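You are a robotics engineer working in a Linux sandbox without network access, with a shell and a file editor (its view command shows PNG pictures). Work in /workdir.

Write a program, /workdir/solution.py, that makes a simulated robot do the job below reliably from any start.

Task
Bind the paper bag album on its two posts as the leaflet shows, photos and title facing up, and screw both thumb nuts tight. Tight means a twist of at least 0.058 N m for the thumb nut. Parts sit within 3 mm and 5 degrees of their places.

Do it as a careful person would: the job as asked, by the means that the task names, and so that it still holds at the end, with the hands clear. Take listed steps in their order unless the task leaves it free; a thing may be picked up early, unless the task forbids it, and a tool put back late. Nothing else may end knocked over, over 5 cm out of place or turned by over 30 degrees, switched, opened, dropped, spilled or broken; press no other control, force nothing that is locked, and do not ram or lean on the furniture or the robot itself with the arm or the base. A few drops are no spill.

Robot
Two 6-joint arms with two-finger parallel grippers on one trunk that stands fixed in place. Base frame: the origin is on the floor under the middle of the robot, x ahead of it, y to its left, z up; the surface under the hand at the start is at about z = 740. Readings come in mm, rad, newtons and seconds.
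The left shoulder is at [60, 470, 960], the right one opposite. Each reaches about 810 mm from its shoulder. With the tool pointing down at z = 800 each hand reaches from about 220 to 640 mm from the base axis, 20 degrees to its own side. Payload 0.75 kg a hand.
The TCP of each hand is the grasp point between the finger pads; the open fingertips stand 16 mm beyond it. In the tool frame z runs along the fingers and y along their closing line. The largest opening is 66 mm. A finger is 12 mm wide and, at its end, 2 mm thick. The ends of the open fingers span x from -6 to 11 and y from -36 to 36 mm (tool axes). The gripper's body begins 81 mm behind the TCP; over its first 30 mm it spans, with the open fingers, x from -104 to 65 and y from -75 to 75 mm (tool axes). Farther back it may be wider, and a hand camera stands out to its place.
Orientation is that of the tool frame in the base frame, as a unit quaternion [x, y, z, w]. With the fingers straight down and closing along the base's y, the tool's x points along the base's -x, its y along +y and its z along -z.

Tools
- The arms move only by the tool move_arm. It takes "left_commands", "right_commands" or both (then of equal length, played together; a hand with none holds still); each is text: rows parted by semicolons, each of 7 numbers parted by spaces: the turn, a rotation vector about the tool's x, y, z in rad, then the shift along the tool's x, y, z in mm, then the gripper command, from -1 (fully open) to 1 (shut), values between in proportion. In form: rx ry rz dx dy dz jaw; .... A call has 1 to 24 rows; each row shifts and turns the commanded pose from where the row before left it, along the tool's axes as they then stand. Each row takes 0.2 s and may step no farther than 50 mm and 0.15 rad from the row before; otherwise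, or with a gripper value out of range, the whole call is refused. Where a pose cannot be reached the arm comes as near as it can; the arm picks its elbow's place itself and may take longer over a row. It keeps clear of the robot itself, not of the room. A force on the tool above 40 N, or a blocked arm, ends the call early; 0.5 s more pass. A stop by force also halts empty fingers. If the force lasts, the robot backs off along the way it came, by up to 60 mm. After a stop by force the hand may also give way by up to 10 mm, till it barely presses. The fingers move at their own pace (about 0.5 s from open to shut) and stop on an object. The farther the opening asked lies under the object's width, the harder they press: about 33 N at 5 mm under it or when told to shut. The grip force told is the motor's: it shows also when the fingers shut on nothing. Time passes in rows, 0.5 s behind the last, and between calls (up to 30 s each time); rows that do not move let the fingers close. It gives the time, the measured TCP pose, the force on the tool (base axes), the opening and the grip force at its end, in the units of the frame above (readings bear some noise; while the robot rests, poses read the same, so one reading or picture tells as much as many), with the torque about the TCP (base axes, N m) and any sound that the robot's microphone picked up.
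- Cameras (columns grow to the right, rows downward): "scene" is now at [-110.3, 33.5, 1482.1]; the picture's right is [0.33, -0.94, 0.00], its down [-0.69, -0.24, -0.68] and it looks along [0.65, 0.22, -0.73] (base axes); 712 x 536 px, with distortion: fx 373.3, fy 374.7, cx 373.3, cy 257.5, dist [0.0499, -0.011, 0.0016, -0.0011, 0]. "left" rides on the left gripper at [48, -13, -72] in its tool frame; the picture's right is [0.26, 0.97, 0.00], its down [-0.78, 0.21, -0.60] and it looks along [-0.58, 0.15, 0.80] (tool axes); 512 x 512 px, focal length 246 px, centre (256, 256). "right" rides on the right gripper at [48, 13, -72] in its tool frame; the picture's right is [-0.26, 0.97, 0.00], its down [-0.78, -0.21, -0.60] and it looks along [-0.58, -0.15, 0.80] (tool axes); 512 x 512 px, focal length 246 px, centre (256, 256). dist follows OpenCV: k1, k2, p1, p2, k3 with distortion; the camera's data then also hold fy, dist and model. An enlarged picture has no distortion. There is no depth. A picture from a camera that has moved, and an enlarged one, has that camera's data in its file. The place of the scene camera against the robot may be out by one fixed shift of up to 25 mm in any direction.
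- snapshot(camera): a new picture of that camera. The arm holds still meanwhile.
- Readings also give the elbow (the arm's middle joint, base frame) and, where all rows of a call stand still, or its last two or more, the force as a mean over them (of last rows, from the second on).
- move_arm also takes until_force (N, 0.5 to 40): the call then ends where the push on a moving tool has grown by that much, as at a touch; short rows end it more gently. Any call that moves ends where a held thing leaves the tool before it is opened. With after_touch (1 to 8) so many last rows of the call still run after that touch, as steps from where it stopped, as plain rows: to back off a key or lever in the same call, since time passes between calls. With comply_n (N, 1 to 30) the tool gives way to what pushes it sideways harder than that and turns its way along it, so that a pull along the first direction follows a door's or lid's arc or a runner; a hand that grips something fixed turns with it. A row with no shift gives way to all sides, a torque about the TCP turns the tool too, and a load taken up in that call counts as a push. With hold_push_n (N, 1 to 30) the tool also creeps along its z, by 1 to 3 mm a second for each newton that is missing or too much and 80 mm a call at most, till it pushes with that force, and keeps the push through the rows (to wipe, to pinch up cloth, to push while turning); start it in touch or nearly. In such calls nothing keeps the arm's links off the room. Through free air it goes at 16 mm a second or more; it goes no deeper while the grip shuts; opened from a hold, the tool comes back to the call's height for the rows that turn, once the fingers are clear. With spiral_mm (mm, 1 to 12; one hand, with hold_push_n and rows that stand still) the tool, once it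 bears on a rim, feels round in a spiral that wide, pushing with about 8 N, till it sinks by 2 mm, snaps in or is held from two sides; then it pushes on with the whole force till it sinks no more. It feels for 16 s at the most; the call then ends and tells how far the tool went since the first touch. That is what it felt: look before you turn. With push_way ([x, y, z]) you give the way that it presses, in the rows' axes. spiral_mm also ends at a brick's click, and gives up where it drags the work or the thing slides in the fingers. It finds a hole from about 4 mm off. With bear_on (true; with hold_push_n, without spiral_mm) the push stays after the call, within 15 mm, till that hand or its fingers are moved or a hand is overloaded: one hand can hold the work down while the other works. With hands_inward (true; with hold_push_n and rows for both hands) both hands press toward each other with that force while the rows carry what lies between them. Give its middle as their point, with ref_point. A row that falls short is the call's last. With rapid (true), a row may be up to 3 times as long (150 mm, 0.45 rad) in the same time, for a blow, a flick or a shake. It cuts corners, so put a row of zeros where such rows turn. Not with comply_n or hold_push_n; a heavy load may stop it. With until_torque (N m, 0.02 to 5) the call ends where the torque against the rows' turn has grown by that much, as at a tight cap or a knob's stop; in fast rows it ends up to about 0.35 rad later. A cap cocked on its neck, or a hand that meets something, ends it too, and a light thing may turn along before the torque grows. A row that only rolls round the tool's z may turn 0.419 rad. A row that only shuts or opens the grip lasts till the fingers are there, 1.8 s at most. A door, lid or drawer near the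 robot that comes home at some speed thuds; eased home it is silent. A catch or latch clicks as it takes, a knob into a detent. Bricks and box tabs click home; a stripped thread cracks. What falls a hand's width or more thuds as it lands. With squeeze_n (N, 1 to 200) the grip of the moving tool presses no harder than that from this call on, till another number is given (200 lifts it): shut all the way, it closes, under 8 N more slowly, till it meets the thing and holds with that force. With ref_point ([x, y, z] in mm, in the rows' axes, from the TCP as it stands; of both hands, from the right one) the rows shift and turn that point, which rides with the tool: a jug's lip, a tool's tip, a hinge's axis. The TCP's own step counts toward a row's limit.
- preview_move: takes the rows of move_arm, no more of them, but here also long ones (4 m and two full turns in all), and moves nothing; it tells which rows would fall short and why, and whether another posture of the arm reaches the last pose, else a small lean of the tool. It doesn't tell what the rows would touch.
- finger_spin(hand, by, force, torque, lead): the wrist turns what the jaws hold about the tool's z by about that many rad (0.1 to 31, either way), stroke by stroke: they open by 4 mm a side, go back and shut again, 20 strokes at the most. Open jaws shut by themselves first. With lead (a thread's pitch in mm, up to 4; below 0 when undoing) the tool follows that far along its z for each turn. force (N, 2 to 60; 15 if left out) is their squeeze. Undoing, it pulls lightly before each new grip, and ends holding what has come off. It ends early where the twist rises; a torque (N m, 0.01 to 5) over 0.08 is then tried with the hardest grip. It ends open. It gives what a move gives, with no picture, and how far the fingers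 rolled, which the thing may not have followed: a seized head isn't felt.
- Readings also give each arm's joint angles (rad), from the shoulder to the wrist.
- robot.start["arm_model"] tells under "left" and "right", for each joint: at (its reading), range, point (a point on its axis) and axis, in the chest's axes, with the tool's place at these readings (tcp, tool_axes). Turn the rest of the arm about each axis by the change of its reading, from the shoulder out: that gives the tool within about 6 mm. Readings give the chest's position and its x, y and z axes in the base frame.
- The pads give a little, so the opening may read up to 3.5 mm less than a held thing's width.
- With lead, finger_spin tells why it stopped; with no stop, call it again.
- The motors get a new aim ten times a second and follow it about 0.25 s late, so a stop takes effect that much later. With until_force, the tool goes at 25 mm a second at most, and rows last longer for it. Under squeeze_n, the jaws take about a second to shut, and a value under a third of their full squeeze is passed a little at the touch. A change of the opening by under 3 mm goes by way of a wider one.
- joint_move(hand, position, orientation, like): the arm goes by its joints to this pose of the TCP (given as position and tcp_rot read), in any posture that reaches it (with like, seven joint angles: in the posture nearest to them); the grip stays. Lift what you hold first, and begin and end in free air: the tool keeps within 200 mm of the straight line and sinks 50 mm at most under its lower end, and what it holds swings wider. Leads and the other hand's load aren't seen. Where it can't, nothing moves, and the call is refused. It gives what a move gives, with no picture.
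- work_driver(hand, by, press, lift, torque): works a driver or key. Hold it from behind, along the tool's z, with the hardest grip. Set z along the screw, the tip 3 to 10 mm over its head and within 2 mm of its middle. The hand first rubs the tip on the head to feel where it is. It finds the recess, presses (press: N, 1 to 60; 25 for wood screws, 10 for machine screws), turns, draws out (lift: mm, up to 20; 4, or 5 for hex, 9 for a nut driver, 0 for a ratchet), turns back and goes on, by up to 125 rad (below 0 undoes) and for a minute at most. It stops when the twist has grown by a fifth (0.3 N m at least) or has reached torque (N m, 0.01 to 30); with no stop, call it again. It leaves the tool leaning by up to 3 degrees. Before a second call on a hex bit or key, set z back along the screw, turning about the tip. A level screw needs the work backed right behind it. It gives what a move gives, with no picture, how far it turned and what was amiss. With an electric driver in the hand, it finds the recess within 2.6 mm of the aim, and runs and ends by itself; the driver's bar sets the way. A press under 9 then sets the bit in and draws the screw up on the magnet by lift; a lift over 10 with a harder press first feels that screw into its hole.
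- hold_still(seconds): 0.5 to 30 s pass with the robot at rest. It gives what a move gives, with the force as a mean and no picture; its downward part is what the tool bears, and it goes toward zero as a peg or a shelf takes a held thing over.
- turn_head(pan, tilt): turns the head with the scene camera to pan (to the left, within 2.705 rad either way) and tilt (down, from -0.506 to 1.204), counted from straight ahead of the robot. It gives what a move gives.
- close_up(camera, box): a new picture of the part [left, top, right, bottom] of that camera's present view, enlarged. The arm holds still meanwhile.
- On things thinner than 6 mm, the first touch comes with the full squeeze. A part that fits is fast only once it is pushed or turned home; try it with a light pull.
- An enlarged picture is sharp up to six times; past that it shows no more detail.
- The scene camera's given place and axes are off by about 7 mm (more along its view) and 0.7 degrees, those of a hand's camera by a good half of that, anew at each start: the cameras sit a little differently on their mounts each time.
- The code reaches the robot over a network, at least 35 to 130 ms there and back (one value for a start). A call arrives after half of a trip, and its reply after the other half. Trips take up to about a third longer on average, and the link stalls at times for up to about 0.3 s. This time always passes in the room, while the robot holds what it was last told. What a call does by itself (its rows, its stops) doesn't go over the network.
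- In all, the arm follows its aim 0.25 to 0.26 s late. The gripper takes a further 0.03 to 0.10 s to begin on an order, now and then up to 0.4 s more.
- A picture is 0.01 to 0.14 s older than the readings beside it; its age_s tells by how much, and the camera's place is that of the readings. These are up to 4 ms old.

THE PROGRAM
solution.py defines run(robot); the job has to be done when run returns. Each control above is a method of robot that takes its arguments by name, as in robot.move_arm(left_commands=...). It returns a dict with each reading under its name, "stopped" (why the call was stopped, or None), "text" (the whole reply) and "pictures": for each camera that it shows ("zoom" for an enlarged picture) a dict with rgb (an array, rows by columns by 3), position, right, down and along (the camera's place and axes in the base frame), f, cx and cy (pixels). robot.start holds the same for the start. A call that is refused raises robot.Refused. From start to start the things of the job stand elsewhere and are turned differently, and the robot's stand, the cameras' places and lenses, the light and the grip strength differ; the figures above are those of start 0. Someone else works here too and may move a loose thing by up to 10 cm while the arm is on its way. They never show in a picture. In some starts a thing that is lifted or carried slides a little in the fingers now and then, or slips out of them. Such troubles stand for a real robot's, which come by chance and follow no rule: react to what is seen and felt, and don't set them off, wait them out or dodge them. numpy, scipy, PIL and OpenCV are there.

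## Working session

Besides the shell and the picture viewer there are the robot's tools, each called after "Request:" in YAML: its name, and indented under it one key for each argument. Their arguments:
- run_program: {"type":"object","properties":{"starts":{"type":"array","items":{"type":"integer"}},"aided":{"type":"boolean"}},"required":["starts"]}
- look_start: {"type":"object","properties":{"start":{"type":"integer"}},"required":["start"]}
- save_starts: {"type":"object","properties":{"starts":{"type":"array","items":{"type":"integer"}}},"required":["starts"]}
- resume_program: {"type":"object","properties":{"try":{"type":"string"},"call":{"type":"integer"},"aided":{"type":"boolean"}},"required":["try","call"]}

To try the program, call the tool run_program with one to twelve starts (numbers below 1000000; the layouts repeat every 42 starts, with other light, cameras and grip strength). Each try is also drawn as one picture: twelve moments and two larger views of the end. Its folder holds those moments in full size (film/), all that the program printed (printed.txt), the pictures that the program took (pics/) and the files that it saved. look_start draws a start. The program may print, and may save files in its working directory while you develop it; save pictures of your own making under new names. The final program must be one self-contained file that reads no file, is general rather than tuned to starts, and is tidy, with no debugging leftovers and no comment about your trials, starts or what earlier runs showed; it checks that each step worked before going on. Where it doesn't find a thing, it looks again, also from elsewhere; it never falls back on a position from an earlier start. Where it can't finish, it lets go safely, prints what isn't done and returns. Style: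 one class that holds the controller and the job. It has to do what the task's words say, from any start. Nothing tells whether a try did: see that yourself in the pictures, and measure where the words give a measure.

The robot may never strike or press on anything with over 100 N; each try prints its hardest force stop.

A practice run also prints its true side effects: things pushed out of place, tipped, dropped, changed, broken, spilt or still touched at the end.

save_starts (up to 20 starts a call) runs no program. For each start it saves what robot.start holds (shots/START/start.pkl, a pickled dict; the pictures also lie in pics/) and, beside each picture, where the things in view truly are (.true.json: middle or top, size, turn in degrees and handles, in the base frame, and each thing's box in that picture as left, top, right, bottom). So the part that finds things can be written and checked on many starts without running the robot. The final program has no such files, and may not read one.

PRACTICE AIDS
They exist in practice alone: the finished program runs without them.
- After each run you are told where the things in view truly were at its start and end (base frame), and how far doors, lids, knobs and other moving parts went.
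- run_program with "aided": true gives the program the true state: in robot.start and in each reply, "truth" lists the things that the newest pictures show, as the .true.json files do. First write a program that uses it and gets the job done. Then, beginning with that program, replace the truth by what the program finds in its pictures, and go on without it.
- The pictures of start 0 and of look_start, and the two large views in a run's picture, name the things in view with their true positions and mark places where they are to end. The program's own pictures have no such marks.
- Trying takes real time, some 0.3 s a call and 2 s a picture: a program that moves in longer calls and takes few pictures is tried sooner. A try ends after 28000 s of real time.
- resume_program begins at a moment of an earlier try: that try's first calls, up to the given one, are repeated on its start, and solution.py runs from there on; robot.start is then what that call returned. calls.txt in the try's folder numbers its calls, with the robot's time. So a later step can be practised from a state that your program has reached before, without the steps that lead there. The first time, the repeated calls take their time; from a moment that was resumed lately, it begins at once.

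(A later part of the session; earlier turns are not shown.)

```bash
cd /workdir; cat src/00_head* src/05_init* src/10_arm*
```

```text
"""Binds a paper bag album on its two posts with a two-armed robot.

All places are in mm in the board's frame: x and y from the middle of the
cutting board, z as in the robot's base frame.
"""
from types import SimpleNamespace

import cv2
import numpy as np
from scipy.spatial.transform import Rotation

X, Y, Z = np.eye(3)
DOWN = np.diag([-1.0, 1.0, -1.0])

# The arms.
UPPER_ARM, FOREARM, HAND = np.array([59.55, 0.0, 300.0]), 300.0, 199.7
JOINT_LOW = np.array([-3.0, -1.7, 0.42, -2.98, 0.25, -2.98])
JOINT_HIGH = np.array([3.0, 1.2, 2.9, 2.98, 2.12, 2.98])
OPENING = 66.0

# What is estimated for each arm: joint offsets, sag under weight, the camera's seat,
# the board's place and turn, and small joint offsets that hold only nearby.
OFFSET, SAG, SEAT, SEAT_TURN = slice(0, 6), slice(6, 10), slice(10, 13), slice(13, 16)
ORIGIN, YAW, NEARBY = slice(16, 19), 19, slice(20, 26)
SPREAD = np.r_[0.016, 0.008, 0.01, 0.04, 0.025, 0.045, [0.002] * 4, [4.0] * 3, [0.006] * 3,
               15.0, 15.0, 1.0, 0.01, [0.0009] * 6]

# The board and the grid printed on it, whose lines stray a little from their pitch.
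TABLE, MAT, BOARD = 740.0, 758.0, np.array([165.0, 345.0])
PITCH, GRID = 25.4, np.array([0.0, 12.7])
STRAY = np.zeros((2, 41))
STRAY[0, 14:27] = [-.18, .03, .03, .08, -.13, .13, .15, .14, -.02, .19, -.18, -.18, -.36]
STRAY[1, 7:33] = [-.07, .12, -.33, -.22, -.02, .2, -.13, .02, .24, .46, -.14, .01, .21,
                  -.16, -.34, .06, -.31, -.09, -.21, .11, -.03, .17, -.07, .16, .01, .21]
#CONST

Trouble = RuntimeError


def turn(vector):
    """Rotation matrices from rotation vectors."""
    return Rotation.from_rotvec(np.array(vector, float)).as_matrix()


def turn_of(matrix):
    """Rotation vectors from rotation matrices."""
    return Rotation.from_matrix(np.array(matrix)).as_rotvec()


def about(axis, angle):
    """Rotation matrices about a unit axis, for an angle or an array of angles."""
    k = np.cross(np.eye(3), axis)
    angle = np.asarray(angle, float)[..., None, None]
    return np.eye(3) + np.sin(angle) * k + (1 - np.cos(angle)) * (k @ k)


def norm(vector):
    return np.linalg.norm(vector, axis=-1)


def unit(vector):
    return vector / norm(vector)[..., None]


def apply(matrix, vector):
    return np.einsum('...ij,...j->...i', matrix, vector)


def lattice(*axes):
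    """All combinations of the given values, one to a row."""
    return np.stack(np.meshgrid(*axes, indexing='ij'), -1).reshape(-1, len(axes)).astype(float)


def project(view, points):
    local = (np.asarray(points, float) - view.p) @ view.R
    return local[..., :2] / np.maximum(local[..., 2:], 1e-3) * view.f + view.c


def rays(view, pixels):
    flat = (np.asarray(pixels, float) - view.c) / view.f
    return np.concatenate([flat, np.ones_like(flat[..., :1])], -1) @ view.R.T


def at_height(view, pixels, z):
    """Where the rays through these pixels meet a level plane."""
    way = rays(view, pixels)
    return view.p + way * ((z - view.p[2]) / np.minimum(way[..., 2:], -1e-6))


def in_view(view, points, margin=0):
    pixels = project(view, points)
    size = np.array(view.rgb.shape[1::-1])
    ahead = (np.asarray(points) - view.p) @ view.R[:, 2] > 5
    return ahead & (pixels > margin).all(-1) & (pixels < size - 1 - margin).all(-1)


def flatten(view, image, corner, across, down, size, how=cv2.INTER_LINEAR):
    """The picture as it lies on a plane: pixel (i, j) shows corner + i * across + j * down."""
    lens = np.array([[view.f, 0, view.c[0]], [0, view.f, view.c[1]], [0, 0, 1]])
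    matrix = lens @ view.R.T @ np.stack([across, down, np.asarray(corner) - view.p], 1)
    return cv2.warpPerspective(image, matrix, tuple(int(n) for n in size), flags=how | cv2.WARP_INVERSE_MAP)


def changed(thing, **values):
    return SimpleNamespace(**{**vars(thing), **values})
#FUNC
# What is fixed on the board: the rack's slots, the nest's outline and the two rails.
SLOTS, RACK, NEST, RAILS = (-118.0, -60.0, -2.0, 56.0, 117.0), -235.0, ((-26, 106), (-72, 72)), (8.0, 102.0)
#FUNC
class Part:
    def __init__(self, robot):
        self.robot, self.now = robot, robot.start
        self.left, self.right = self.arms = self.new_arm('left'), self.new_arm('right')
        self.things, self.loose, self.top = {}, {}, 807.0
        self.posts = np.array([[5.0, 52.0, TIPS], [75.0, 52.0, TIPS]])

    def furnish(self, origin):
        """Enters what stands at a fixed place on and round the board."""
        self.things.update(table=block((-900, 900), (-1200, 1200), TABLE), board=box([0, 0, MAT - 20], [*BOARD, 20]),
                           stand=block((-900, 178 - origin[0]), (-1200, 1200), 835), nest=block(*NEST, 811))
        for i, (x, top) in enumerate(((209, 770), (215, 810), (237, 860), (267, 930), (309, 1010))):
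            self.things['leaflet%d' % i] = block((x, 600), (-420, 420), top)
        for i, (post, x) in enumerate(zip(self.posts, RAILS)):
            self.things['post%d' % i] = box(post - 25 * Z, [3, 3, 25])
            self.things['rail%d' % i] = block((x - 4, x + 4), (146, 332), 768)
        for i, x in enumerate(SLOTS):
            self.things['slot%d' % i] = block((x - 11, x + 11), (RACK - 63, RACK + 63), 777)
            self.things['sheet%d' % i] = block((x - 5, x + 5), (RACK - 57, RACK + 57), 886 if i == 4 else 880)
class Part:
    # ------------------------------------------------------------------ the arms

    def new_arm(self, name):
        start = self.robot.start
        arm = SimpleNamespace(
            name=name, side=-1.0 if name == 'left' else 1.0,
            shoulder=np.array(start['arm_model'][name]['point'][1]) + np.round(start['chest position']),
            state=np.zeros(26), doubt=np.diag(SPREAD ** 2), aim=None,
            trim=np.zeros((2, 6)), jaw=-1.0, held=None, load=None)
        arm.state[SAG] = 0.003
        arm.fixed_at = self.joints(arm)
        _, _, tcp, axes = self.chain(arm, arm.fixed_at)
        view = self.view_of(start['pictures'][name])
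        arm.camera = changed(view, p=(view.p - tcp) @ axes, R=axes.T @ view.R)
        return arm

    def call(self, control, **arguments):
        reply = getattr(self.robot, control)(**arguments)
        if 'left_position' in reply:
            self.now = reply
        return reply

    @staticmethod
    def chain(arm, q):
        """Elbow, wrist, TCP and tool axes of the ideal arm, in the base frame."""
        q = np.asarray(q)
        waist = about(Z, arm.side * q[..., 0])
        elbow = arm.shoulder + waist @ about(Y, q[..., 1]) @ UPPER_ARM
        fore = waist @ about(Y, q[..., 1] + q[..., 2])
        wrist = elbow + FOREARM * fore[..., 2]
        axes = fore @ about(Z, arm.side * q[..., 3]) @ about(Y, q[..., 4]) @ about(Z, arm.side * q[..., 5])
        return elbow, wrist, wrist + HAND * axes[..., 2], axes

    @staticmethod
    def unchain(arm, tcp, axes):
        """Joint angles of the ideal arm for poses in the base frame; out of reach it is stretched."""
        wrist = tcp - HAND * axes[..., 2] - arm.shoulder
        upper, crook = norm(UPPER_ARM), np.arctan2(UPPER_ARM[0], UPPER_ARM[2])
        heading = np.arctan2(wrist[..., 1], wrist[..., 0])
        bend = np.arccos(np.clip((norm(wrist) ** 2 - upper ** 2 - FOREARM ** 2) / (2 * upper * FOREARM), -1, 1))
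        lean = (np.arctan2(norm(wrist[..., :2]), wrist[..., 2])
                - np.arctan2(FOREARM * np.sin(bend), upper + FOREARM * np.cos(bend)))
        rest = about(Y, -lean - bend) @ about(Z, -heading) @ axes
        return np.stack([arm.side * heading, lean - crook, bend + crook,
                         arm.side * np.arctan2(rest[..., 1, 2], rest[..., 0, 2]),
                         np.arccos(np.clip(rest[..., 2, 2], -1, 1)),
                         arm.side * np.arctan2(rest[..., 2, 1], -rest[..., 2, 0])], -1)

    @staticmethod
    def weights(arm, q):
        """How hard gravity turns the shoulder, the elbow and the first two wrist joints; about 1 at most."""
        fore = q[..., 1] + q[..., 2]
        pitch = np.sin(fore) * np.cos(q[..., 4]) * np.cos(q[..., 3]) + np.cos(fore) * np.sin(q[..., 4])
        hand = np.sin(fore) * np.cos(q[..., 4]) + np.cos(fore) * np.sin(q[..., 4]) * np.cos(q[..., 3])
        elbow = 0.8 * np.sin(fore) + 0.2 * hand
        return np.stack([0.6 * np.sin(q[..., 1] + 0.2) + 0.4 * elbow, elbow,
                         -np.sin(fore) * np.sin(q[..., 4]) * np.sin(q[..., 3]), pitch], -1)

    def joints(self, arm):
        """The joint readings, refined by the finer reading of the TCP's place."""
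        q = np.array(self.now[arm.name + '_joint angles'])[[0, 1, 3, 4, 5, 6]]
        tcp = self.chain(arm, q + np.vstack([np.zeros(6), 1e-5 * np.eye(6)]))[2]
        slope = (tcp[1:] - tcp[0]).T / 1e-5
        miss = self.now[arm.name + '_position'] - tcp[0]
        return q + slope.T @ np.linalg.solve(slope @ slope.T + 300.0 ** 2 * np.eye(3), miss)

    def bending(self, arm, q, state):
        """What the true joint angles have beyond those that are read."""
        extra = state[..., OFFSET] + state[..., NEARBY] + 0 * q
        extra[..., 1:5] += state[..., SAG] * self.weights(arm, q)
        return extra

    def links(self, arm, q, state=None):
        """The true elbow, wrist, TCP and tool axes at these readings, in the board's frame."""
        state = arm.state if state is None else state
        *points, axes = self.chain(arm, q + self.bending(arm, q, state))
        back = about(Z, -state[..., YAW])
        return [apply(back, point - state[..., ORIGIN]) for point in points] + [back @ axes]

    def pose(self, arm, q=None):
        return self.links(arm, self.joints(arm) if q is None else q)[2:]

    def solve(self, arm, tcp, axes):
        """The readings at which the tool truly has these poses."""
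        forth = about(Z, arm.state[YAW])
        q = self.unchain(arm, apply(forth, np.asarray(tcp, float)) + arm.state[ORIGIN], forth @ axes)
        return q - self.bending(arm, q - arm.state[OFFSET], arm.state)

    def lag(self, arm, q, way):
        """How far each joint comes to rest from its command, by the way it last moved; 0 for one at ease."""
        weight = np.r_[0.0, self.weights(arm, q), 0.0]
        sag = np.array([0, 28, 9, 8, 5, 0]) * weight + [0, 6, 0, 0, 0, 0]
        band = np.array([3.1, 7, 7, 2, 4.3, 3.3]) + np.array([0, 18, 2, 2, 0, 0]) * abs(weight)
        return (sag - way * band) / 1000 + arm.trim.mean(0) + way * (arm.trim[0] - arm.trim[1]) / 2

    def take_up(self, arm):
        """Commands the pose where the arm stands, so that its command is known again."""
        q = self.joints(arm)
        arm.aim = q - self.lag(arm, q, 0)
        _, _, tcp, axes = self.chain(arm, arm.aim)
        self.call('joint_move', hand=arm.name, position=tcp.tolist(),
                  orientation=Rotation.from_matrix(axes).as_quat().tolist(), like=np.insert(arm.aim, 2, 0).tolist())

    def send(self, arm, aims, jaws=None, **options):
        """Plays joint commands as rows of the tool; tells whether all of them were played."""
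        jaws = [arm.jaw] * len(aims) if jaws is None else jaws
        rows, last = [], arm.aim
        for aim, jaw in zip(aims, jaws):
            _, _, ends, axes = self.chain(arm, np.array([last, aim]))
            count = int(max(norm(ends[1] - ends[0]) / 47, norm(turn_of(axes[0].T @ axes[1])) / 0.14)) + 1
            steps = np.linspace(last, aim, count + 1)
            _, _, tcp, axes = self.chain(arm, steps)
            for i in range(count):
                row = [*turn_of(axes[i].T @ axes[i + 1]), *((tcp[i + 1] - tcp[i]) @ axes[i]), jaw]
                rows.append((' '.join('%.6f' % value for value in row), steps[i + 1], jaw))
            last = aim
        for first in range(0, len(rows), 24):
            some = rows[first:first + 24]
            reply = self.call('move_arm', **{arm.name + '_commands': ';'.join(row[0] for row in some)}, **options)
            _, arm.aim, arm.jaw = some[-1]
            if reply['stopped'] or 'out of reach' in reply['text']:
                arm.aim = self.joints(arm)
                return False
        return True

    def follow(self, arm, path, pace=1.0, jaw=None, learn=True, **options):
        """Moves along finely spaced joint readings, leading each joint by its lag."""
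        path = np.vstack([self.joints(arm), path])
        _, _, tcp, axes = self.chain(arm, path)
        cost = np.max([norm(np.diff(tcp, axis=0)) / 35, abs(np.diff(path, axis=0)).max(1) / 0.14,
                       norm(turn_of(axes[:-1].transpose(0, 2, 1) @ axes[1:])) / 0.11], 0)
        cost = np.r_[0, np.cumsum(cost + 1e-9)] / pace
        count = int(cost[-1]) + 1
        shares = np.r_[0.4, np.ones(count - 1), 0.4] if count > 1 else np.ones(1)
        marks = np.cumsum(shares) / shares.sum() * cost[-1]
        points = np.stack([np.interp(marks, cost, joint) for joint in path.T], 1)
        aims, last, way = [], path[0], np.zeros(6)
        for point in points:
            moves = abs(point - last) > 4e-4
            way, last = np.where(moves, np.sign(point - last), way), np.where(moves, point, last)
            aims.append(point - self.lag(arm, point, way))
        done = self.send(arm, aims, None if jaw is None else [jaw] * len(aims), **options)
        if done and learn:
            miss = np.clip(self.joints(arm) - points[-1], -0.015, 0.015) * abs(way)
            arm.trim[(way < 0).astype(int), np.arange(6)] += np.array([0.2, 0.3, 0.15, 0.1, 0.1, 0.1]) * miss
            arm.trim = np.clip(arm.trim, -0.02, 0.02)
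        return done

    def line(self, arm, start, end, count=24):
        """Joint readings along the straight way between two poses."""
        share = np.linspace(0, 1, count + 1)[1:, None]
        axes = start[1] @ turn(share * turn_of(start[1].T @ end[1]))
        return self.solve(arm, start[0] + share * (np.asarray(end[0]) - start[0]), axes)

    def glide(self, arm, tcp, axes=None, **options):
        start = self.pose(arm)
        return self.follow(arm, self.line(arm, start, (tcp, start[1] if axes is None else axes)), **options)

    def slopes(self, arm, point):
        """The joints, a point that rides with the tool, the tool's axes, and how both follow each joint."""
        q = self.joints(arm)
        places, frames = self.pose(arm, q + np.vstack([np.zeros(6), 1e-5 * np.eye(6)]))
        places = places + frames @ point
        return q, places[0], frames[0], np.hstack([places[1:] - places[0], turn_of(frames[1:] @ frames[0].T)]).T / 1e-5

    def settle(self, arm, goal, axes, point, within=0.7, above=(-1.0, 1.0), slant=(0.025, 0.025, 0.012), tries=6):
        """Brings a point that rides with the tool to where the shoulder alone would lower it onto a goal.

        It ends between the given heights above the goal; what is left of the error sideways is given back.
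        """
        for attempt in range(tries + 1):
            q, place, now, slope = self.slopes(arm, point)
            fall, height = slope[:3, 1] / slope[2, 1], place[2] - goal[2]
            aside, skew = goal + height * fall - place, turn_of(axes @ now.T)
            square, level = (abs(skew) < slant).all(), above[0] < height < above[1]
            if norm(aside) < within and square and level or attempt == tries:
                return norm(aside)
            if square:
                step = np.r_[np.linalg.solve(slope[:3, :3], aside), np.zeros(3)]
            else:
                step = np.linalg.solve(slope, np.r_[aside, skew])
            landing = height + slope[2] @ step - slope[2, 1] * step[1]
            step[1] = 0 if above[0] < landing < above[1] else (np.mean(above) - landing) / slope[2, 1]
            step[[0, 2]] *= norm(slope[:2, [0, 2]].T) * abs(step[[0, 2]]) > 0.55 * within
            self.follow(arm, [q + step])

    def sink(self, arm, point, depth, rows=3, **options):
        """Lowers the tool by the shoulder alone, which leaves the other joints where they stick."""
        q, _, _, slope = self.slopes(arm, point)
        step = -depth / slope[2, 1] * np.eye(6)[1]
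        return self.send(arm, np.linspace(q, q + step, rows + 1)[1:] - self.lag(arm, q, np.sign(step)), **options)

    def set_jaws(self, arm, width, rows=3, **options):
        self.send(arm, [arm.aim] * rows, [1 - 2 * width / OPENING] * rows, **options)
        return self.now[arm.name + '_grip_width']
```

```bash
cd /workdir; cat src/20_see* src/30_plan*
```

```text
class Part:
    # ------------------------------------------------- finding a camera's place

    @staticmethod
    def view_of(picture, arm=None):
        left, _, right = np.linalg.svd(np.array([picture['right'], picture['down'], picture['along']], float).T)
        return SimpleNamespace(p=np.array(picture['position'], float), R=left @ right, f=picture['f'],
                               c=np.array([picture['cx'], picture['cy']]) - 0.5, rgb=picture['rgb'], arm=arm)

    def camera_pose(self, arm, q=None, state=None):
        state = arm.state if state is None else state
        _, _, tcp, axes = self.links(arm, self.joints(arm) if q is None else q, state)
        return tcp + apply(axes, arm.camera.p + state[..., SEAT]), axes @ turn(state[..., SEAT_TURN]) @ arm.camera.R

    def eye(self, arm):
        """The hand's camera as it stands."""
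        p, R = self.camera_pose(arm)
        return changed(arm.camera, p=p, R=R)

    def look(self, arm, fix=True):
        """A picture of the hand's camera, with the arm's model corrected by the grid in it."""
        view = self.view_of(self.call('snapshot', camera=arm.name)['pictures'][arm.name], arm.name)
        view.p, view.R = self.camera_pose(arm)
        view.fixed = fix and self.fix_arm(arm, view)
        view.p, view.R = self.camera_pose(arm)
        return view

    def zoom(self, arm, points, margin):
        """An enlarged picture of these points, with so many mm round them."""
        whole = self.eye(arm)
        p, R = whole.p, whole.R
        pixels = project(whole, points).reshape(-1, 2)
        half = np.ptp(pixels, axis=0).max() / 2 + margin * whole.f / ((np.asarray(points) - p) @ R[:, 2]).min()
        half = np.clip(half, 43, 255)
        middle = np.clip((pixels.min(0) + pixels.max(0)) / 2, half, 512 - half)
        box = np.round(np.r_[middle - half, middle + half]).astype(int).tolist()
        view = self.view_of(self.call('close_up', camera=arm.name, box=box)['pictures']['zoom'], arm.name)
        given = self.chain(arm, self.joints(arm))[3] @ arm.camera.R
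        skew = given.T @ view.R
        return changed(view, p=p, R=R @ skew if norm(turn_of(skew)) > 0.01 else R)

    def update(self, arm, slope, miss, weight):
        """One step of the Kalman filter over the arm's model."""
        gain = arm.doubt @ slope.T @ np.linalg.solve(np.eye(len(miss)) + weight @ slope @ arm.doubt @ slope.T, weight)
        arm.state = arm.state + gain @ miss
        arm.doubt = arm.doubt - gain @ slope @ arm.doubt
        arm.doubt = (arm.doubt + arm.doubt.T) / 2

    def fix_arm(self, arm, view):
        """Corrects the arm's model by where the grid shows its camera to be."""
        q = self.joints(arm)
        keep = np.ones(26)
        keep[NEARBY] = np.exp(-norm(q - arm.fixed_at) / 0.6 - 0.02)
        arm.state, arm.fixed_at = arm.state * keep, q
        arm.doubt = arm.doubt * np.outer(keep, keep) + np.diag((1 - keep ** 2) * SPREAD ** 2)
        found = None
        for _ in range(3):
            nudges = np.vstack([np.zeros(26), np.diag(SPREAD) * 1e-3])
            places, frames = self.camera_pose(arm, q, arm.state + nudges)
            slope = np.hstack([places[1:] - places[0], turn_of(frames[1:] @ frames[0].T)]).T / (SPREAD * 1e-3)
            doubt = slope @ arm.doubt @ slope.T
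            if found is None:
                spread = np.sqrt(np.diag(doubt))
                found = self.locate(changed(view, p=places[0], R=frames[0]), min(3 * spread[3:].max() + 0.005, 0.14),
                                    min(3 * spread[2] + 1, 25))
                if found is None:
                    return False
                if spread[:2].max() > 3.5 and not self.count_squares(found):
                    return False
                floor = np.diag([0.15 ** 2] * 3 + [0.0006 ** 2] * 3)
                noise = np.linalg.inv(found.weight + 1e-6 * np.eye(6)) * 2 + floor
                state, before = arm.state, arm.doubt
            miss = np.r_[found.p - places[0], turn_of(found.R @ frames[0].T)] + slope @ (arm.state - state)
            self.surprise = miss @ np.linalg.solve(slope @ before @ slope.T + noise, miss)
            arm.state, arm.doubt = state, before
            if self.surprise > 60:
                return False
            self.update(arm, slope, miss, np.linalg.inv(noise))
        return True

    def count_squares(self, view):
        return True

    @staticmethod
    def mat_layers(view):
        """The picture's log brightness, and where it shows the bare mat."""
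        soft = cv2.GaussianBlur(view.rgb.astype(np.float32), (0, 0), 2.0)
        logs = np.log(soft + 8)
        tint = logs[..., [0, 2]] - logs[..., 1:2]
        spots = lattice(np.arange(-160, 161, 5), np.arange(-170, 341, 5), [MAT])
        spots = spots[in_view(view, spots) & (abs(spots[:, :2] - [40, 0]) > [75, 80]).any(1)]
        u, v = np.round(project(view, spots)).astype(int).T
        likely = (soft[v, u, 1] > 45) & (tint[v, u, 0] < 0.3) & (tint[v, u, 1] > -0.55)
        if likely.sum() < 12:
            return None
        tints = tint[v[likely], u[likely]]
        tints = tints[::max(1, len(tints) // 400)]
        alike = (abs(tints[:, None] - tints) < [0.02, 0.035]).all(-1)
        view.mat_tint = tints[alike[alike.sum(1).argmax()]].mean(0)
        grey = np.log(view.rgb.astype(np.float32).mean(-1) + 12)
        smooth, square = cv2.GaussianBlur(grey, (0, 0), 1.2), np.ones((7, 7), np.uint8)
        mat = (abs(tint - view.mat_tint) < [0.065, 0.1]).all(-1) & (soft[..., 1] > 30)
        mat &= cv2.dilate(smooth, square) - cv2.erode(smooth, square) < 0.25
        mat[:2] = mat[-2:] = mat[:, :2] = mat[:, -2:] = False
        return grey, cv2.erode(mat.astype(np.uint8), square[:3, :3])

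    @staticmethod
    def grid_marks(view, layers, slack, band):
        """Pixels on the grid's lines, with the axis that each line fixes and its clearness."""
        step = 0.5
        spots = lattice(*[np.arange(-half - slack, half + slack + 1, 5) for half in BOARD], [MAT])
        spots = spots[in_view(view, spots) & (norm(spots - view.p) < 3.5 * (view.p[2] - MAT))]
        if len(spots) < 20:
            return None
        corner, size = spots.min(0), np.ptp(spots, axis=0)[:2] / step + 1
        grain = np.median((spots - view.p) @ view.R[:, 2]) / view.f
        grey = layers[0] if grain > 0.4 else cv2.GaussianBlur(layers[0], (0, 0), 0.2 / grain)
        grey = flatten(view, grey, corner, step * X, step * Y, size)
        mat = flatten(view, layers[1], corner, step * X, step * Y, size, cv2.INTER_NEAREST)
        mat = cv2.erode(mat, np.ones((5, 5), np.uint8)).astype(np.float32)
        taps = np.arange(-7, 8) / 1.8
        ridge = (1 - taps ** 2) * np.exp(-taps ** 2 / 2)
        ridge -= ridge.mean()
        ridge /= abs(ridge).sum() / 2
        marks, rows = [], int(band / step)
        for axis, (image, mask) in enumerate([(grey, mat), (grey.T, mat.T)]):
            bands = len(image) // rows
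            if bands < 1:
                return None
            lines = cv2.filter2D(image, -1, ridge[None].astype(np.float32)) * mask
            lines, mask = [layer[:bands * rows].reshape(bands, rows, -1) for layer in (lines, mask)]
            cover = np.maximum(mask.sum(1), 1)
            profile, middle = lines.sum(1) / cover, (mask * np.arange(rows)[:, None]).sum(1) / cover
            good = cv2.erode((cover > 0.6 * rows).astype(np.uint8), np.ones((1, 3), np.uint8)) > 0
            if good.sum() < 50:
                return None
            noise = 1.48 * np.median(abs(profile[good])) + 5e-4
            peak = good & (profile >= cv2.dilate(profile, np.ones((1, 21), np.uint8))) & (profile > 1.8 * noise)
            peak[:, [0, -1]] = False
            i, j = np.nonzero(peak)
            left, top, right = profile[i, j - 1], profile[i, j], profile[i, j + 1]
            points = np.zeros((len(i), 3))
            points[:, axis] = j + 0.5 * (left - right) / np.minimum(left + right - 2 * top, -1e-9)
            points[:, 1 - axis] = i * rows + middle[i, j]
            marks.append(np.c_[project(view, corner + points * step), np.full(len(i), axis),
                               np.minimum(top / noise / 6, 1)])
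        marks = np.vstack(marks)
        return (marks[:, :2], marks[:, 2].astype(int), marks[:, 3]) if len(marks) >= 15 else None

    @staticmethod
    def fit_grid(view, marks, scales, prior, spread):
        """Moves the camera till the marks lie on the grid's lines."""
        pixels, axis, clear = marks
        each, view = np.arange(len(axis)), changed(view)
        hold = np.diag(np.repeat(spread, 3) ** -2.0)
        for scale in scales:
            points = at_height(view, pixels, MAT)
            way = points - view.p
            line = np.round((points[each, axis] - GRID[axis]) / PITCH)
            miss = points[each, axis] - GRID[axis] - line * PITCH - STRAY[axis, np.clip(line + 20, 0, 40).astype(int)]
            shift = np.eye(3)[axis]
            shift[:, 2] = -way[each, axis] / way[:, 2]
            slope = np.hstack([shift, np.cross(way, shift)])
            noise = np.hypot(0.12, 0.2 * norm(shift) * (way @ view.R[:, 2]) / view.f / clear)
            weighted = slope.T / (1 + (miss / np.maximum(scale, 2.5 * noise)) ** 2) ** 2 / noise ** 2
            view.weight = weighted @ slope
            drift = np.r_[view.p - prior.p, turn_of(view.R @ prior.R.T)]
            step = -np.linalg.solve(view.weight + hold, weighted @ miss + hold @ drift)
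            view.p, view.R = view.p + step[:3], turn(step[3:]) @ view.R
        view.score = clear @ np.exp(-(miss / 0.7) ** 2)
        view.share = view.score / clear.sum()
        return view

    def locate(self, view, angle, height):
        """The camera's pose as the grid shows it, but for whole squares; None if the grid isn't seen."""
        layers = self.mat_layers(view)
        marks = layers and self.grid_marks(view, layers, 30 if angle > 0.03 else 5, 12)
        if marks is None:
            return None
        pixels, axis, clear = marks
        some = np.sort(np.argsort(-clear, kind='stable')[:len(clear) * 3 // 4])[::max(1, len(clear) // 260)]
        turns = lattice(*[np.linspace(-angle, angle, 2 * int(angle / 0.023) + 3)] * 3)
        turns = turn(turns[norm(turns) <= 1.3 * angle])
        ways = np.einsum('rij,nj->rni', turns, rays(view, pixels[some]))
        spans = -ways[:, np.arange(len(some)), axis[some]] / np.minimum(ways[..., 2], -1e-3)
        above = view.p[2] - MAT
        heights = above + np.linspace(-height, height, 2 * int(height / above / 0.015) + 3)
        phase = (2 * np.pi / PITCH * heights).astype(np.float32)[:, None, None] * spans.astype(np.float32)
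        votes = (np.eye(2)[axis[some]] * clear[some, None]).astype(np.float32)
        waves = np.cos(phase) @ votes + 1j * (np.sin(phase) @ votes)
        fits = []
        for rank in np.argsort(-abs(waves).sum(-1).ravel())[:4]:
            i, j = np.unravel_index(rank, waves.shape[:2])
            shift = (GRID - np.angle(waves[i, j]) * PITCH / 2 / np.pi - view.p[:2] + PITCH / 2) % PITCH - PITCH / 2
            guess = changed(view, p=np.r_[view.p[:2] + shift, MAT + heights[i]], R=turns[j] @ view.R)
            fits.append(self.fit_grid(guess, marks, (3, 2, 2, 1.5, 1, 0.7), guess, (10, 0.1)))
        best = max(fits, key=lambda fit: fit.score)
        best.p[:2] -= np.round((best.p - view.p)[:2] / PITCH) * PITCH
        marks = self.grid_marks(best, layers, -2, 16)
        if marks is None:
            return None
        best = self.fit_grid(best, marks, (1, 0.7, 0.5, 0.4, 0.4), best, (10, 0.1))
        best.mat = layers[1]
        return best if best.score > 10 and best.share > 0.55 else None
# A finger's outline: its z, its two ends along x, and its inner and outer face beyond the pad.
FINGER = np.array([[16, 0, 7, 0, 2], [8, -3, 9, 0, 6], [0, -6, 11, 0, 10], [-10, -10, 12, 1, 15],
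                   [-22, -15, 14, 2, 21], [-34, -20, 16, 3, 26], [-46, -26, 23, 4, 29],
                   [-57, -31, 28, 5, 29], [-76, -24, 18, 6, 29]], float)
# The rest of the hand as boxes in the tool's frame: rail, camera, motor, bracket and wrist.
BODY = np.array([[-22, 17, -75, 75, -108, -78], [39, 65, -23, 23, -97, -73], [-40, 12, -23, 23, -136, -88],
                 [-116, -40, -22, 22, -142, -97], [-24, 24, -26, 26, -200, -136]], float)
PARKED = np.array([-0.05, -0.15, 1.6, 0.0, 1.5, 0.0])
#FUNC
def box(middle, half, yaw=0.0):
    return np.r_[middle, half, yaw]


def block(x, y, top):
    """An upright box that stands on the floor."""
    return box([np.mean(x), np.mean(y), top / 2], [np.ptp(x) / 2, np.ptp(y) / 2, top / 2])


def distances(points, boxes):
    """The distance from each point to the nearest box, right up to 80 mm; negative inside."""
    points = np.asarray(points, np.float32)
    least = np.full(points.shape[:-1], 1e3, np.float32)
    boxes, flat = np.array(boxes, np.float32).reshape(-1, 7), points.reshape(-1, 3)
    span = np.where(boxes[:, 6:] == 0, boxes[:, 3:6], norm(boxes[:, 3:6])[:, None]) + 80
    near = ((boxes[:, :3] + span > flat.min(0, initial=1e4)) & (boxes[:, :3] - span < flat.max(0, initial=-1e4))).all(1)
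    for x, y, z, half_x, half_y, half_z, yaw in boxes[near]:
        dx, dy, cos, sin = points[..., 0] - x, points[..., 1] - y, np.cos(yaw), np.sin(yaw)
        a, b = abs(cos * dx + sin * dy) - half_x, abs(cos * dy - sin * dx) - half_y
        c = abs(points[..., 2] - z) - half_z
        outside = np.sqrt(np.maximum(a, 0) ** 2 + np.maximum(b, 0) ** 2 + np.maximum(c, 0) ** 2)
        least = np.minimum(least, outside + np.minimum(np.maximum(np.maximum(a, b), c), 0))
    return least


def frame(along, closing):
    """Tool axes from the way the fingers point and the line on which they close."""
    along = unit(np.asarray(along, float))
    across = unit(np.cross(closing, along))
    return np.stack([across, np.cross(along, across), along + 0 * across], -1)
class Part:
    # ------------------------------------------------------------ free ways

    @staticmethod
    def finger_points(opening):
        side = [[x, opening / 2 + y, z] for z, *ends in FINGER for x in ends[:2] for y in ends[2:]]
        return np.array([side, np.array(side) * [1, -1, 1]])

    def hand_points(self, arm, opening):
        """Points on the hand and its load in the tool's frame, each with the room it needs."""
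        fingers = self.finger_points(opening).reshape(-1, 3)
        body = [lattice(*[np.linspace(low, high, int((high - low) / 32) + 2) for low, high in part.reshape(3, 2)])
                for part in BODY]
        load = np.zeros((0, 3)) if arm.load is None else arm.load
        points = np.vstack([fingers, *body, load])
        room = np.clip(-0.05 * points[:, 2], 0, 6)
        room[len(points) - len(load):] = 0
        return points, room

    def obstacles(self, without=()):
        boxes = {**self.things, **{name: bounds(thing) for name, thing in self.loose.items()}}
        return [value for name, value in boxes.items() if name not in without]

    def other(self, arm):
        return self.right if arm is self.left else self.left

    def arm_spheres(self, arm, q):
        """Middles and radii of spheres round an arm's links."""
        elbow, wrist, tcp, axes = self.links(arm, q)
        shoulder = (arm.shoulder - arm.state[ORIGIN]) @ about(Z, arm.state[YAW])
        middles = [shoulder + share * (elbow - shoulder) for share in (0.5, 0.75, 1)]
        middles += [elbow + share * (wrist - elbow) for share in np.linspace(0.15, 1, 7)]
        return np.stack(middles, -2), np.array([55] * 3 + [45] * 7)

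    def clearance(self, arm, q, opening=None, without=(), mate_at=None):
        """The room that the arm has to spare at each of these postures; very low beyond its joints' ends."""
        q = np.atleast_2d(q)
        spare = np.full(len(q), -1e3)
        valid = ((q > JOINT_LOW) & (q < JOINT_HIGH)).all(1)
        if not valid.any():
            return spare
        points, room = self.hand_points(arm, (1 - arm.jaw) * OPENING / 2 if opening is None else opening)
        tcp, axes = self.pose(arm, q[valid])
        middles, radii = self.arm_spheres(arm, q[valid])
        points = np.concatenate([tcp[:, None] + points @ axes.transpose(0, 2, 1), middles], 1)
        room = np.r_[room, radii]
        free = distances(points, self.obstacles(without)) - room
        mate = self.other(arm)
        mate_at = self.joints(mate) if mate_at is None else mate_at
        middles, radii = self.arm_spheres(mate, mate_at)
        to_mate = distances(points, np.c_[middles, np.outer(radii, [0.8] * 3), 0 * radii])
        tcp, axes = self.pose(mate, mate_at)
        if mate.held is not None:
            load = box([0, -50, 0], [50, 58, 0]) if mate.held.kind == 'sheet' else box([0, 0, 0], [55, 0, 0])
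            to_mate = np.minimum(to_mate, distances(((points - tcp) @ axes - mate.held.middle) @ mate.held.axes, load))
        parts = np.vstack([BODY, [-30, 28, -62, 62, -80, -30], [-18, 16, -55, 55, -30, 16]]).reshape(-1, 3, 2)
        parts = np.c_[parts.mean(2), np.ptp(parts, axis=2) / 2, np.zeros(len(parts))]
        to_mate = np.minimum(to_mate, distances((points - tcp) @ axes, parts)) - room - 20
        spare[valid] = np.minimum(free, to_mate).min(1)
        return spare

    @staticmethod
    def between(*postures):
        return np.vstack([np.linspace(a, b, int(abs(b - a).max() / 0.03) + 2)[1:]
                          for a, b in zip(postures, postures[1:])])

    def route(self, arm, goal):
        """Joint readings along a free way to this posture, or None."""
        ends = np.clip([self.joints(arm), goal], JOINT_LOW + 0.002, JOINT_HIGH - 0.002)
        spare, places = self.clearance(arm, ends), self.pose(arm, ends)[0]
        slack = np.minimum(spare - 1, 0.6 * spare)

        def advance(a, b):
            """The postures from a toward b, as far as they are free."""
            path = self.between(a, b)
            needed = np.minimum(slack + 0.12 * norm(self.pose(arm, path)[0][:, None] - places), 15).min(1)
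            free = np.cumprod(self.clearance(arm, path) > needed)
            return path[:free.sum()], free.all()

        chance, scale = np.random.default_rng(0), np.array([1, 1, 1, 0.4, 0.4, 0.3])
        trees, order = [[[ends[0]]], [[ends[1]]]], None
        for attempt in range(1000):
            side = attempt % 2
            tcp, axes = self.pose(arm, trees[side][chance.integers(len(trees[side]))][-1])
            if attempt == 0:
                target = ends[0]
            elif attempt % 8 in (3, 4):
                target = trees[side][-1][-1] - 0.4 * chance.random() * np.eye(6)[1]
            elif attempt % 4 < 2 or attempt < 8:
                target = self.solve(arm, tcp + 70 * Z * chance.random() - 60 * axes[:, 2] * chance.random()
                                    + chance.normal(0, min(attempt, 30), 3), axes)
            else:
                target = ends[0] + chance.random() * (ends[1] - ends[0]) + chance.normal(-0.3 * np.eye(6)[1], 0.2 / scale)
            reached = []
            for tree in (trees[side], trees[1 - side]):
                branch = min(tree, key=lambda way: norm((way[-1] - target) * scale))
                path, whole = advance(branch[-1], target)
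                if len(path) < 3 and not whole:
                    break
                target = target if whole else path[-2]
                tree.append(branch + [target])
                reached.append(whole)
            if reached[1:] == [True]:
                order = trees[0][-1] + trees[1][-1][-2::-1]
                break
        if order is None:
            return None
        short = [0]
        while short[-1] < len(order) - 1:
            short.append(next((i for i in range(len(order) - 1, short[-1] + 1, -1)
                               if advance(order[short[-1]], order[i])[1]), short[-1] + 1))
        return self.between(*[order[i] for i in short])

    def travel(self, arm, goal, pace=1.0):
        """Goes to a posture by a free way."""
        path = self.route(arm, goal)
        if path is None:
            raise Trouble('no free way for the %s arm' % arm.name)
        if not self.follow(arm, path, pace):
            raise Trouble('the %s arm was stopped on its way' % arm.name)

    def park(self, arm):
        self.travel(arm, PARKED)

    def unhidden(self, arm, pixels, opening):
        """Which pixels of a hand's picture are neither off its edge nor on its fingers."""
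        mask = np.zeros((512, 512), np.uint8)
        camera = changed(arm.camera, p=arm.camera.p + arm.state[SEAT])
        for finger in self.finger_points(opening):
            cv2.fillConvexPoly(mask, cv2.convexHull(np.round(project(camera, finger[:-4])).astype(np.int32)), 1)
        mask[[0, -1]] = mask[:, [0, -1]] = 1
        room = cv2.distanceTransform(1 - mask, cv2.DIST_L2, 3)
        u, v = np.moveaxis(np.clip(pixels, 0, 511).astype(int), -1, 0)
        return room[v, u]

    def viewpoint(self, arm, points, distance, toward=Z, leeway=0.6, without=()):
        """A posture from which the hand's camera sees these points, from about the given side."""
        points = np.asarray(points, float)
        middle, chance, count = points.mean(0), np.random.default_rng(1), 6000
        side = unit(toward + chance.normal(0, leeway / 2, (count, 3)) * chance.random((count, 1)))
        span = distance * chance.uniform(0.95, 1.4, count)
        sight = unit(rays(arm.camera, chance.uniform([150, 60], [362, 360], (count, 2))))
        axes = frame(-side, chance.normal(size=(count, 3))) @ frame(sight, Y).transpose(0, 2, 1)
        eye = middle + side * span[:, None]
        q = self.solve(arm, eye - axes @ (arm.camera.p + arm.state[SEAT]), axes)
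        local = (points - eye[:, None]) @ axes @ arm.camera.R
        room = self.unhidden(arm, local[..., :2] / np.maximum(local[..., 2:], 1) * arm.camera.f + arm.camera.c,
                             (1 - arm.jaw) * OPENING / 2).min(1)
        cost = (4 * norm(side - toward) / leeway + 3 * span / distance - np.minimum(room, 40) / 20
                + 0.4 * norm((q - self.joints(arm)) * [1, 1, 1, 0.5, 0.5, 0.5]))
        good = np.nonzero((room > 12) & ((q > JOINT_LOW + 0.1) & (q < JOINT_HIGH - 0.1)).all(1))[0]
        good = good[np.argsort(cost[good])][:300]
        lines = points[:, None] + np.linspace(0.08, 1, 30)[:, None] * (eye[good, None, None] - points[:, None])
        open_view = distances(lines, self.obstacles(without)) > 0
        good = good[open_view.all((1, 2)) & (self.clearance(arm, q[good]) > 15)]
        return q[good[0]] if len(good) else None

    def calibrate(self, arm):
        """Looks at the mat from a few sides, to learn how the arm truly stands."""
        spot = np.array([-70, 150, MAT] if arm is self.left else [-60, -115, MAT])
        seated = False
        for side, distance in (([0, 0, 1], 260), ([-0.5, 0, 1], 180), ([0, -0.5 * arm.side, 1], 180)):
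            posture = self.viewpoint(arm, [spot], distance, unit(np.array(side, float)), 0.7)
            if posture is not None:
                self.travel(arm, posture)
                seated = seated or self.fix_fingers(arm)
                self.look(arm)
```

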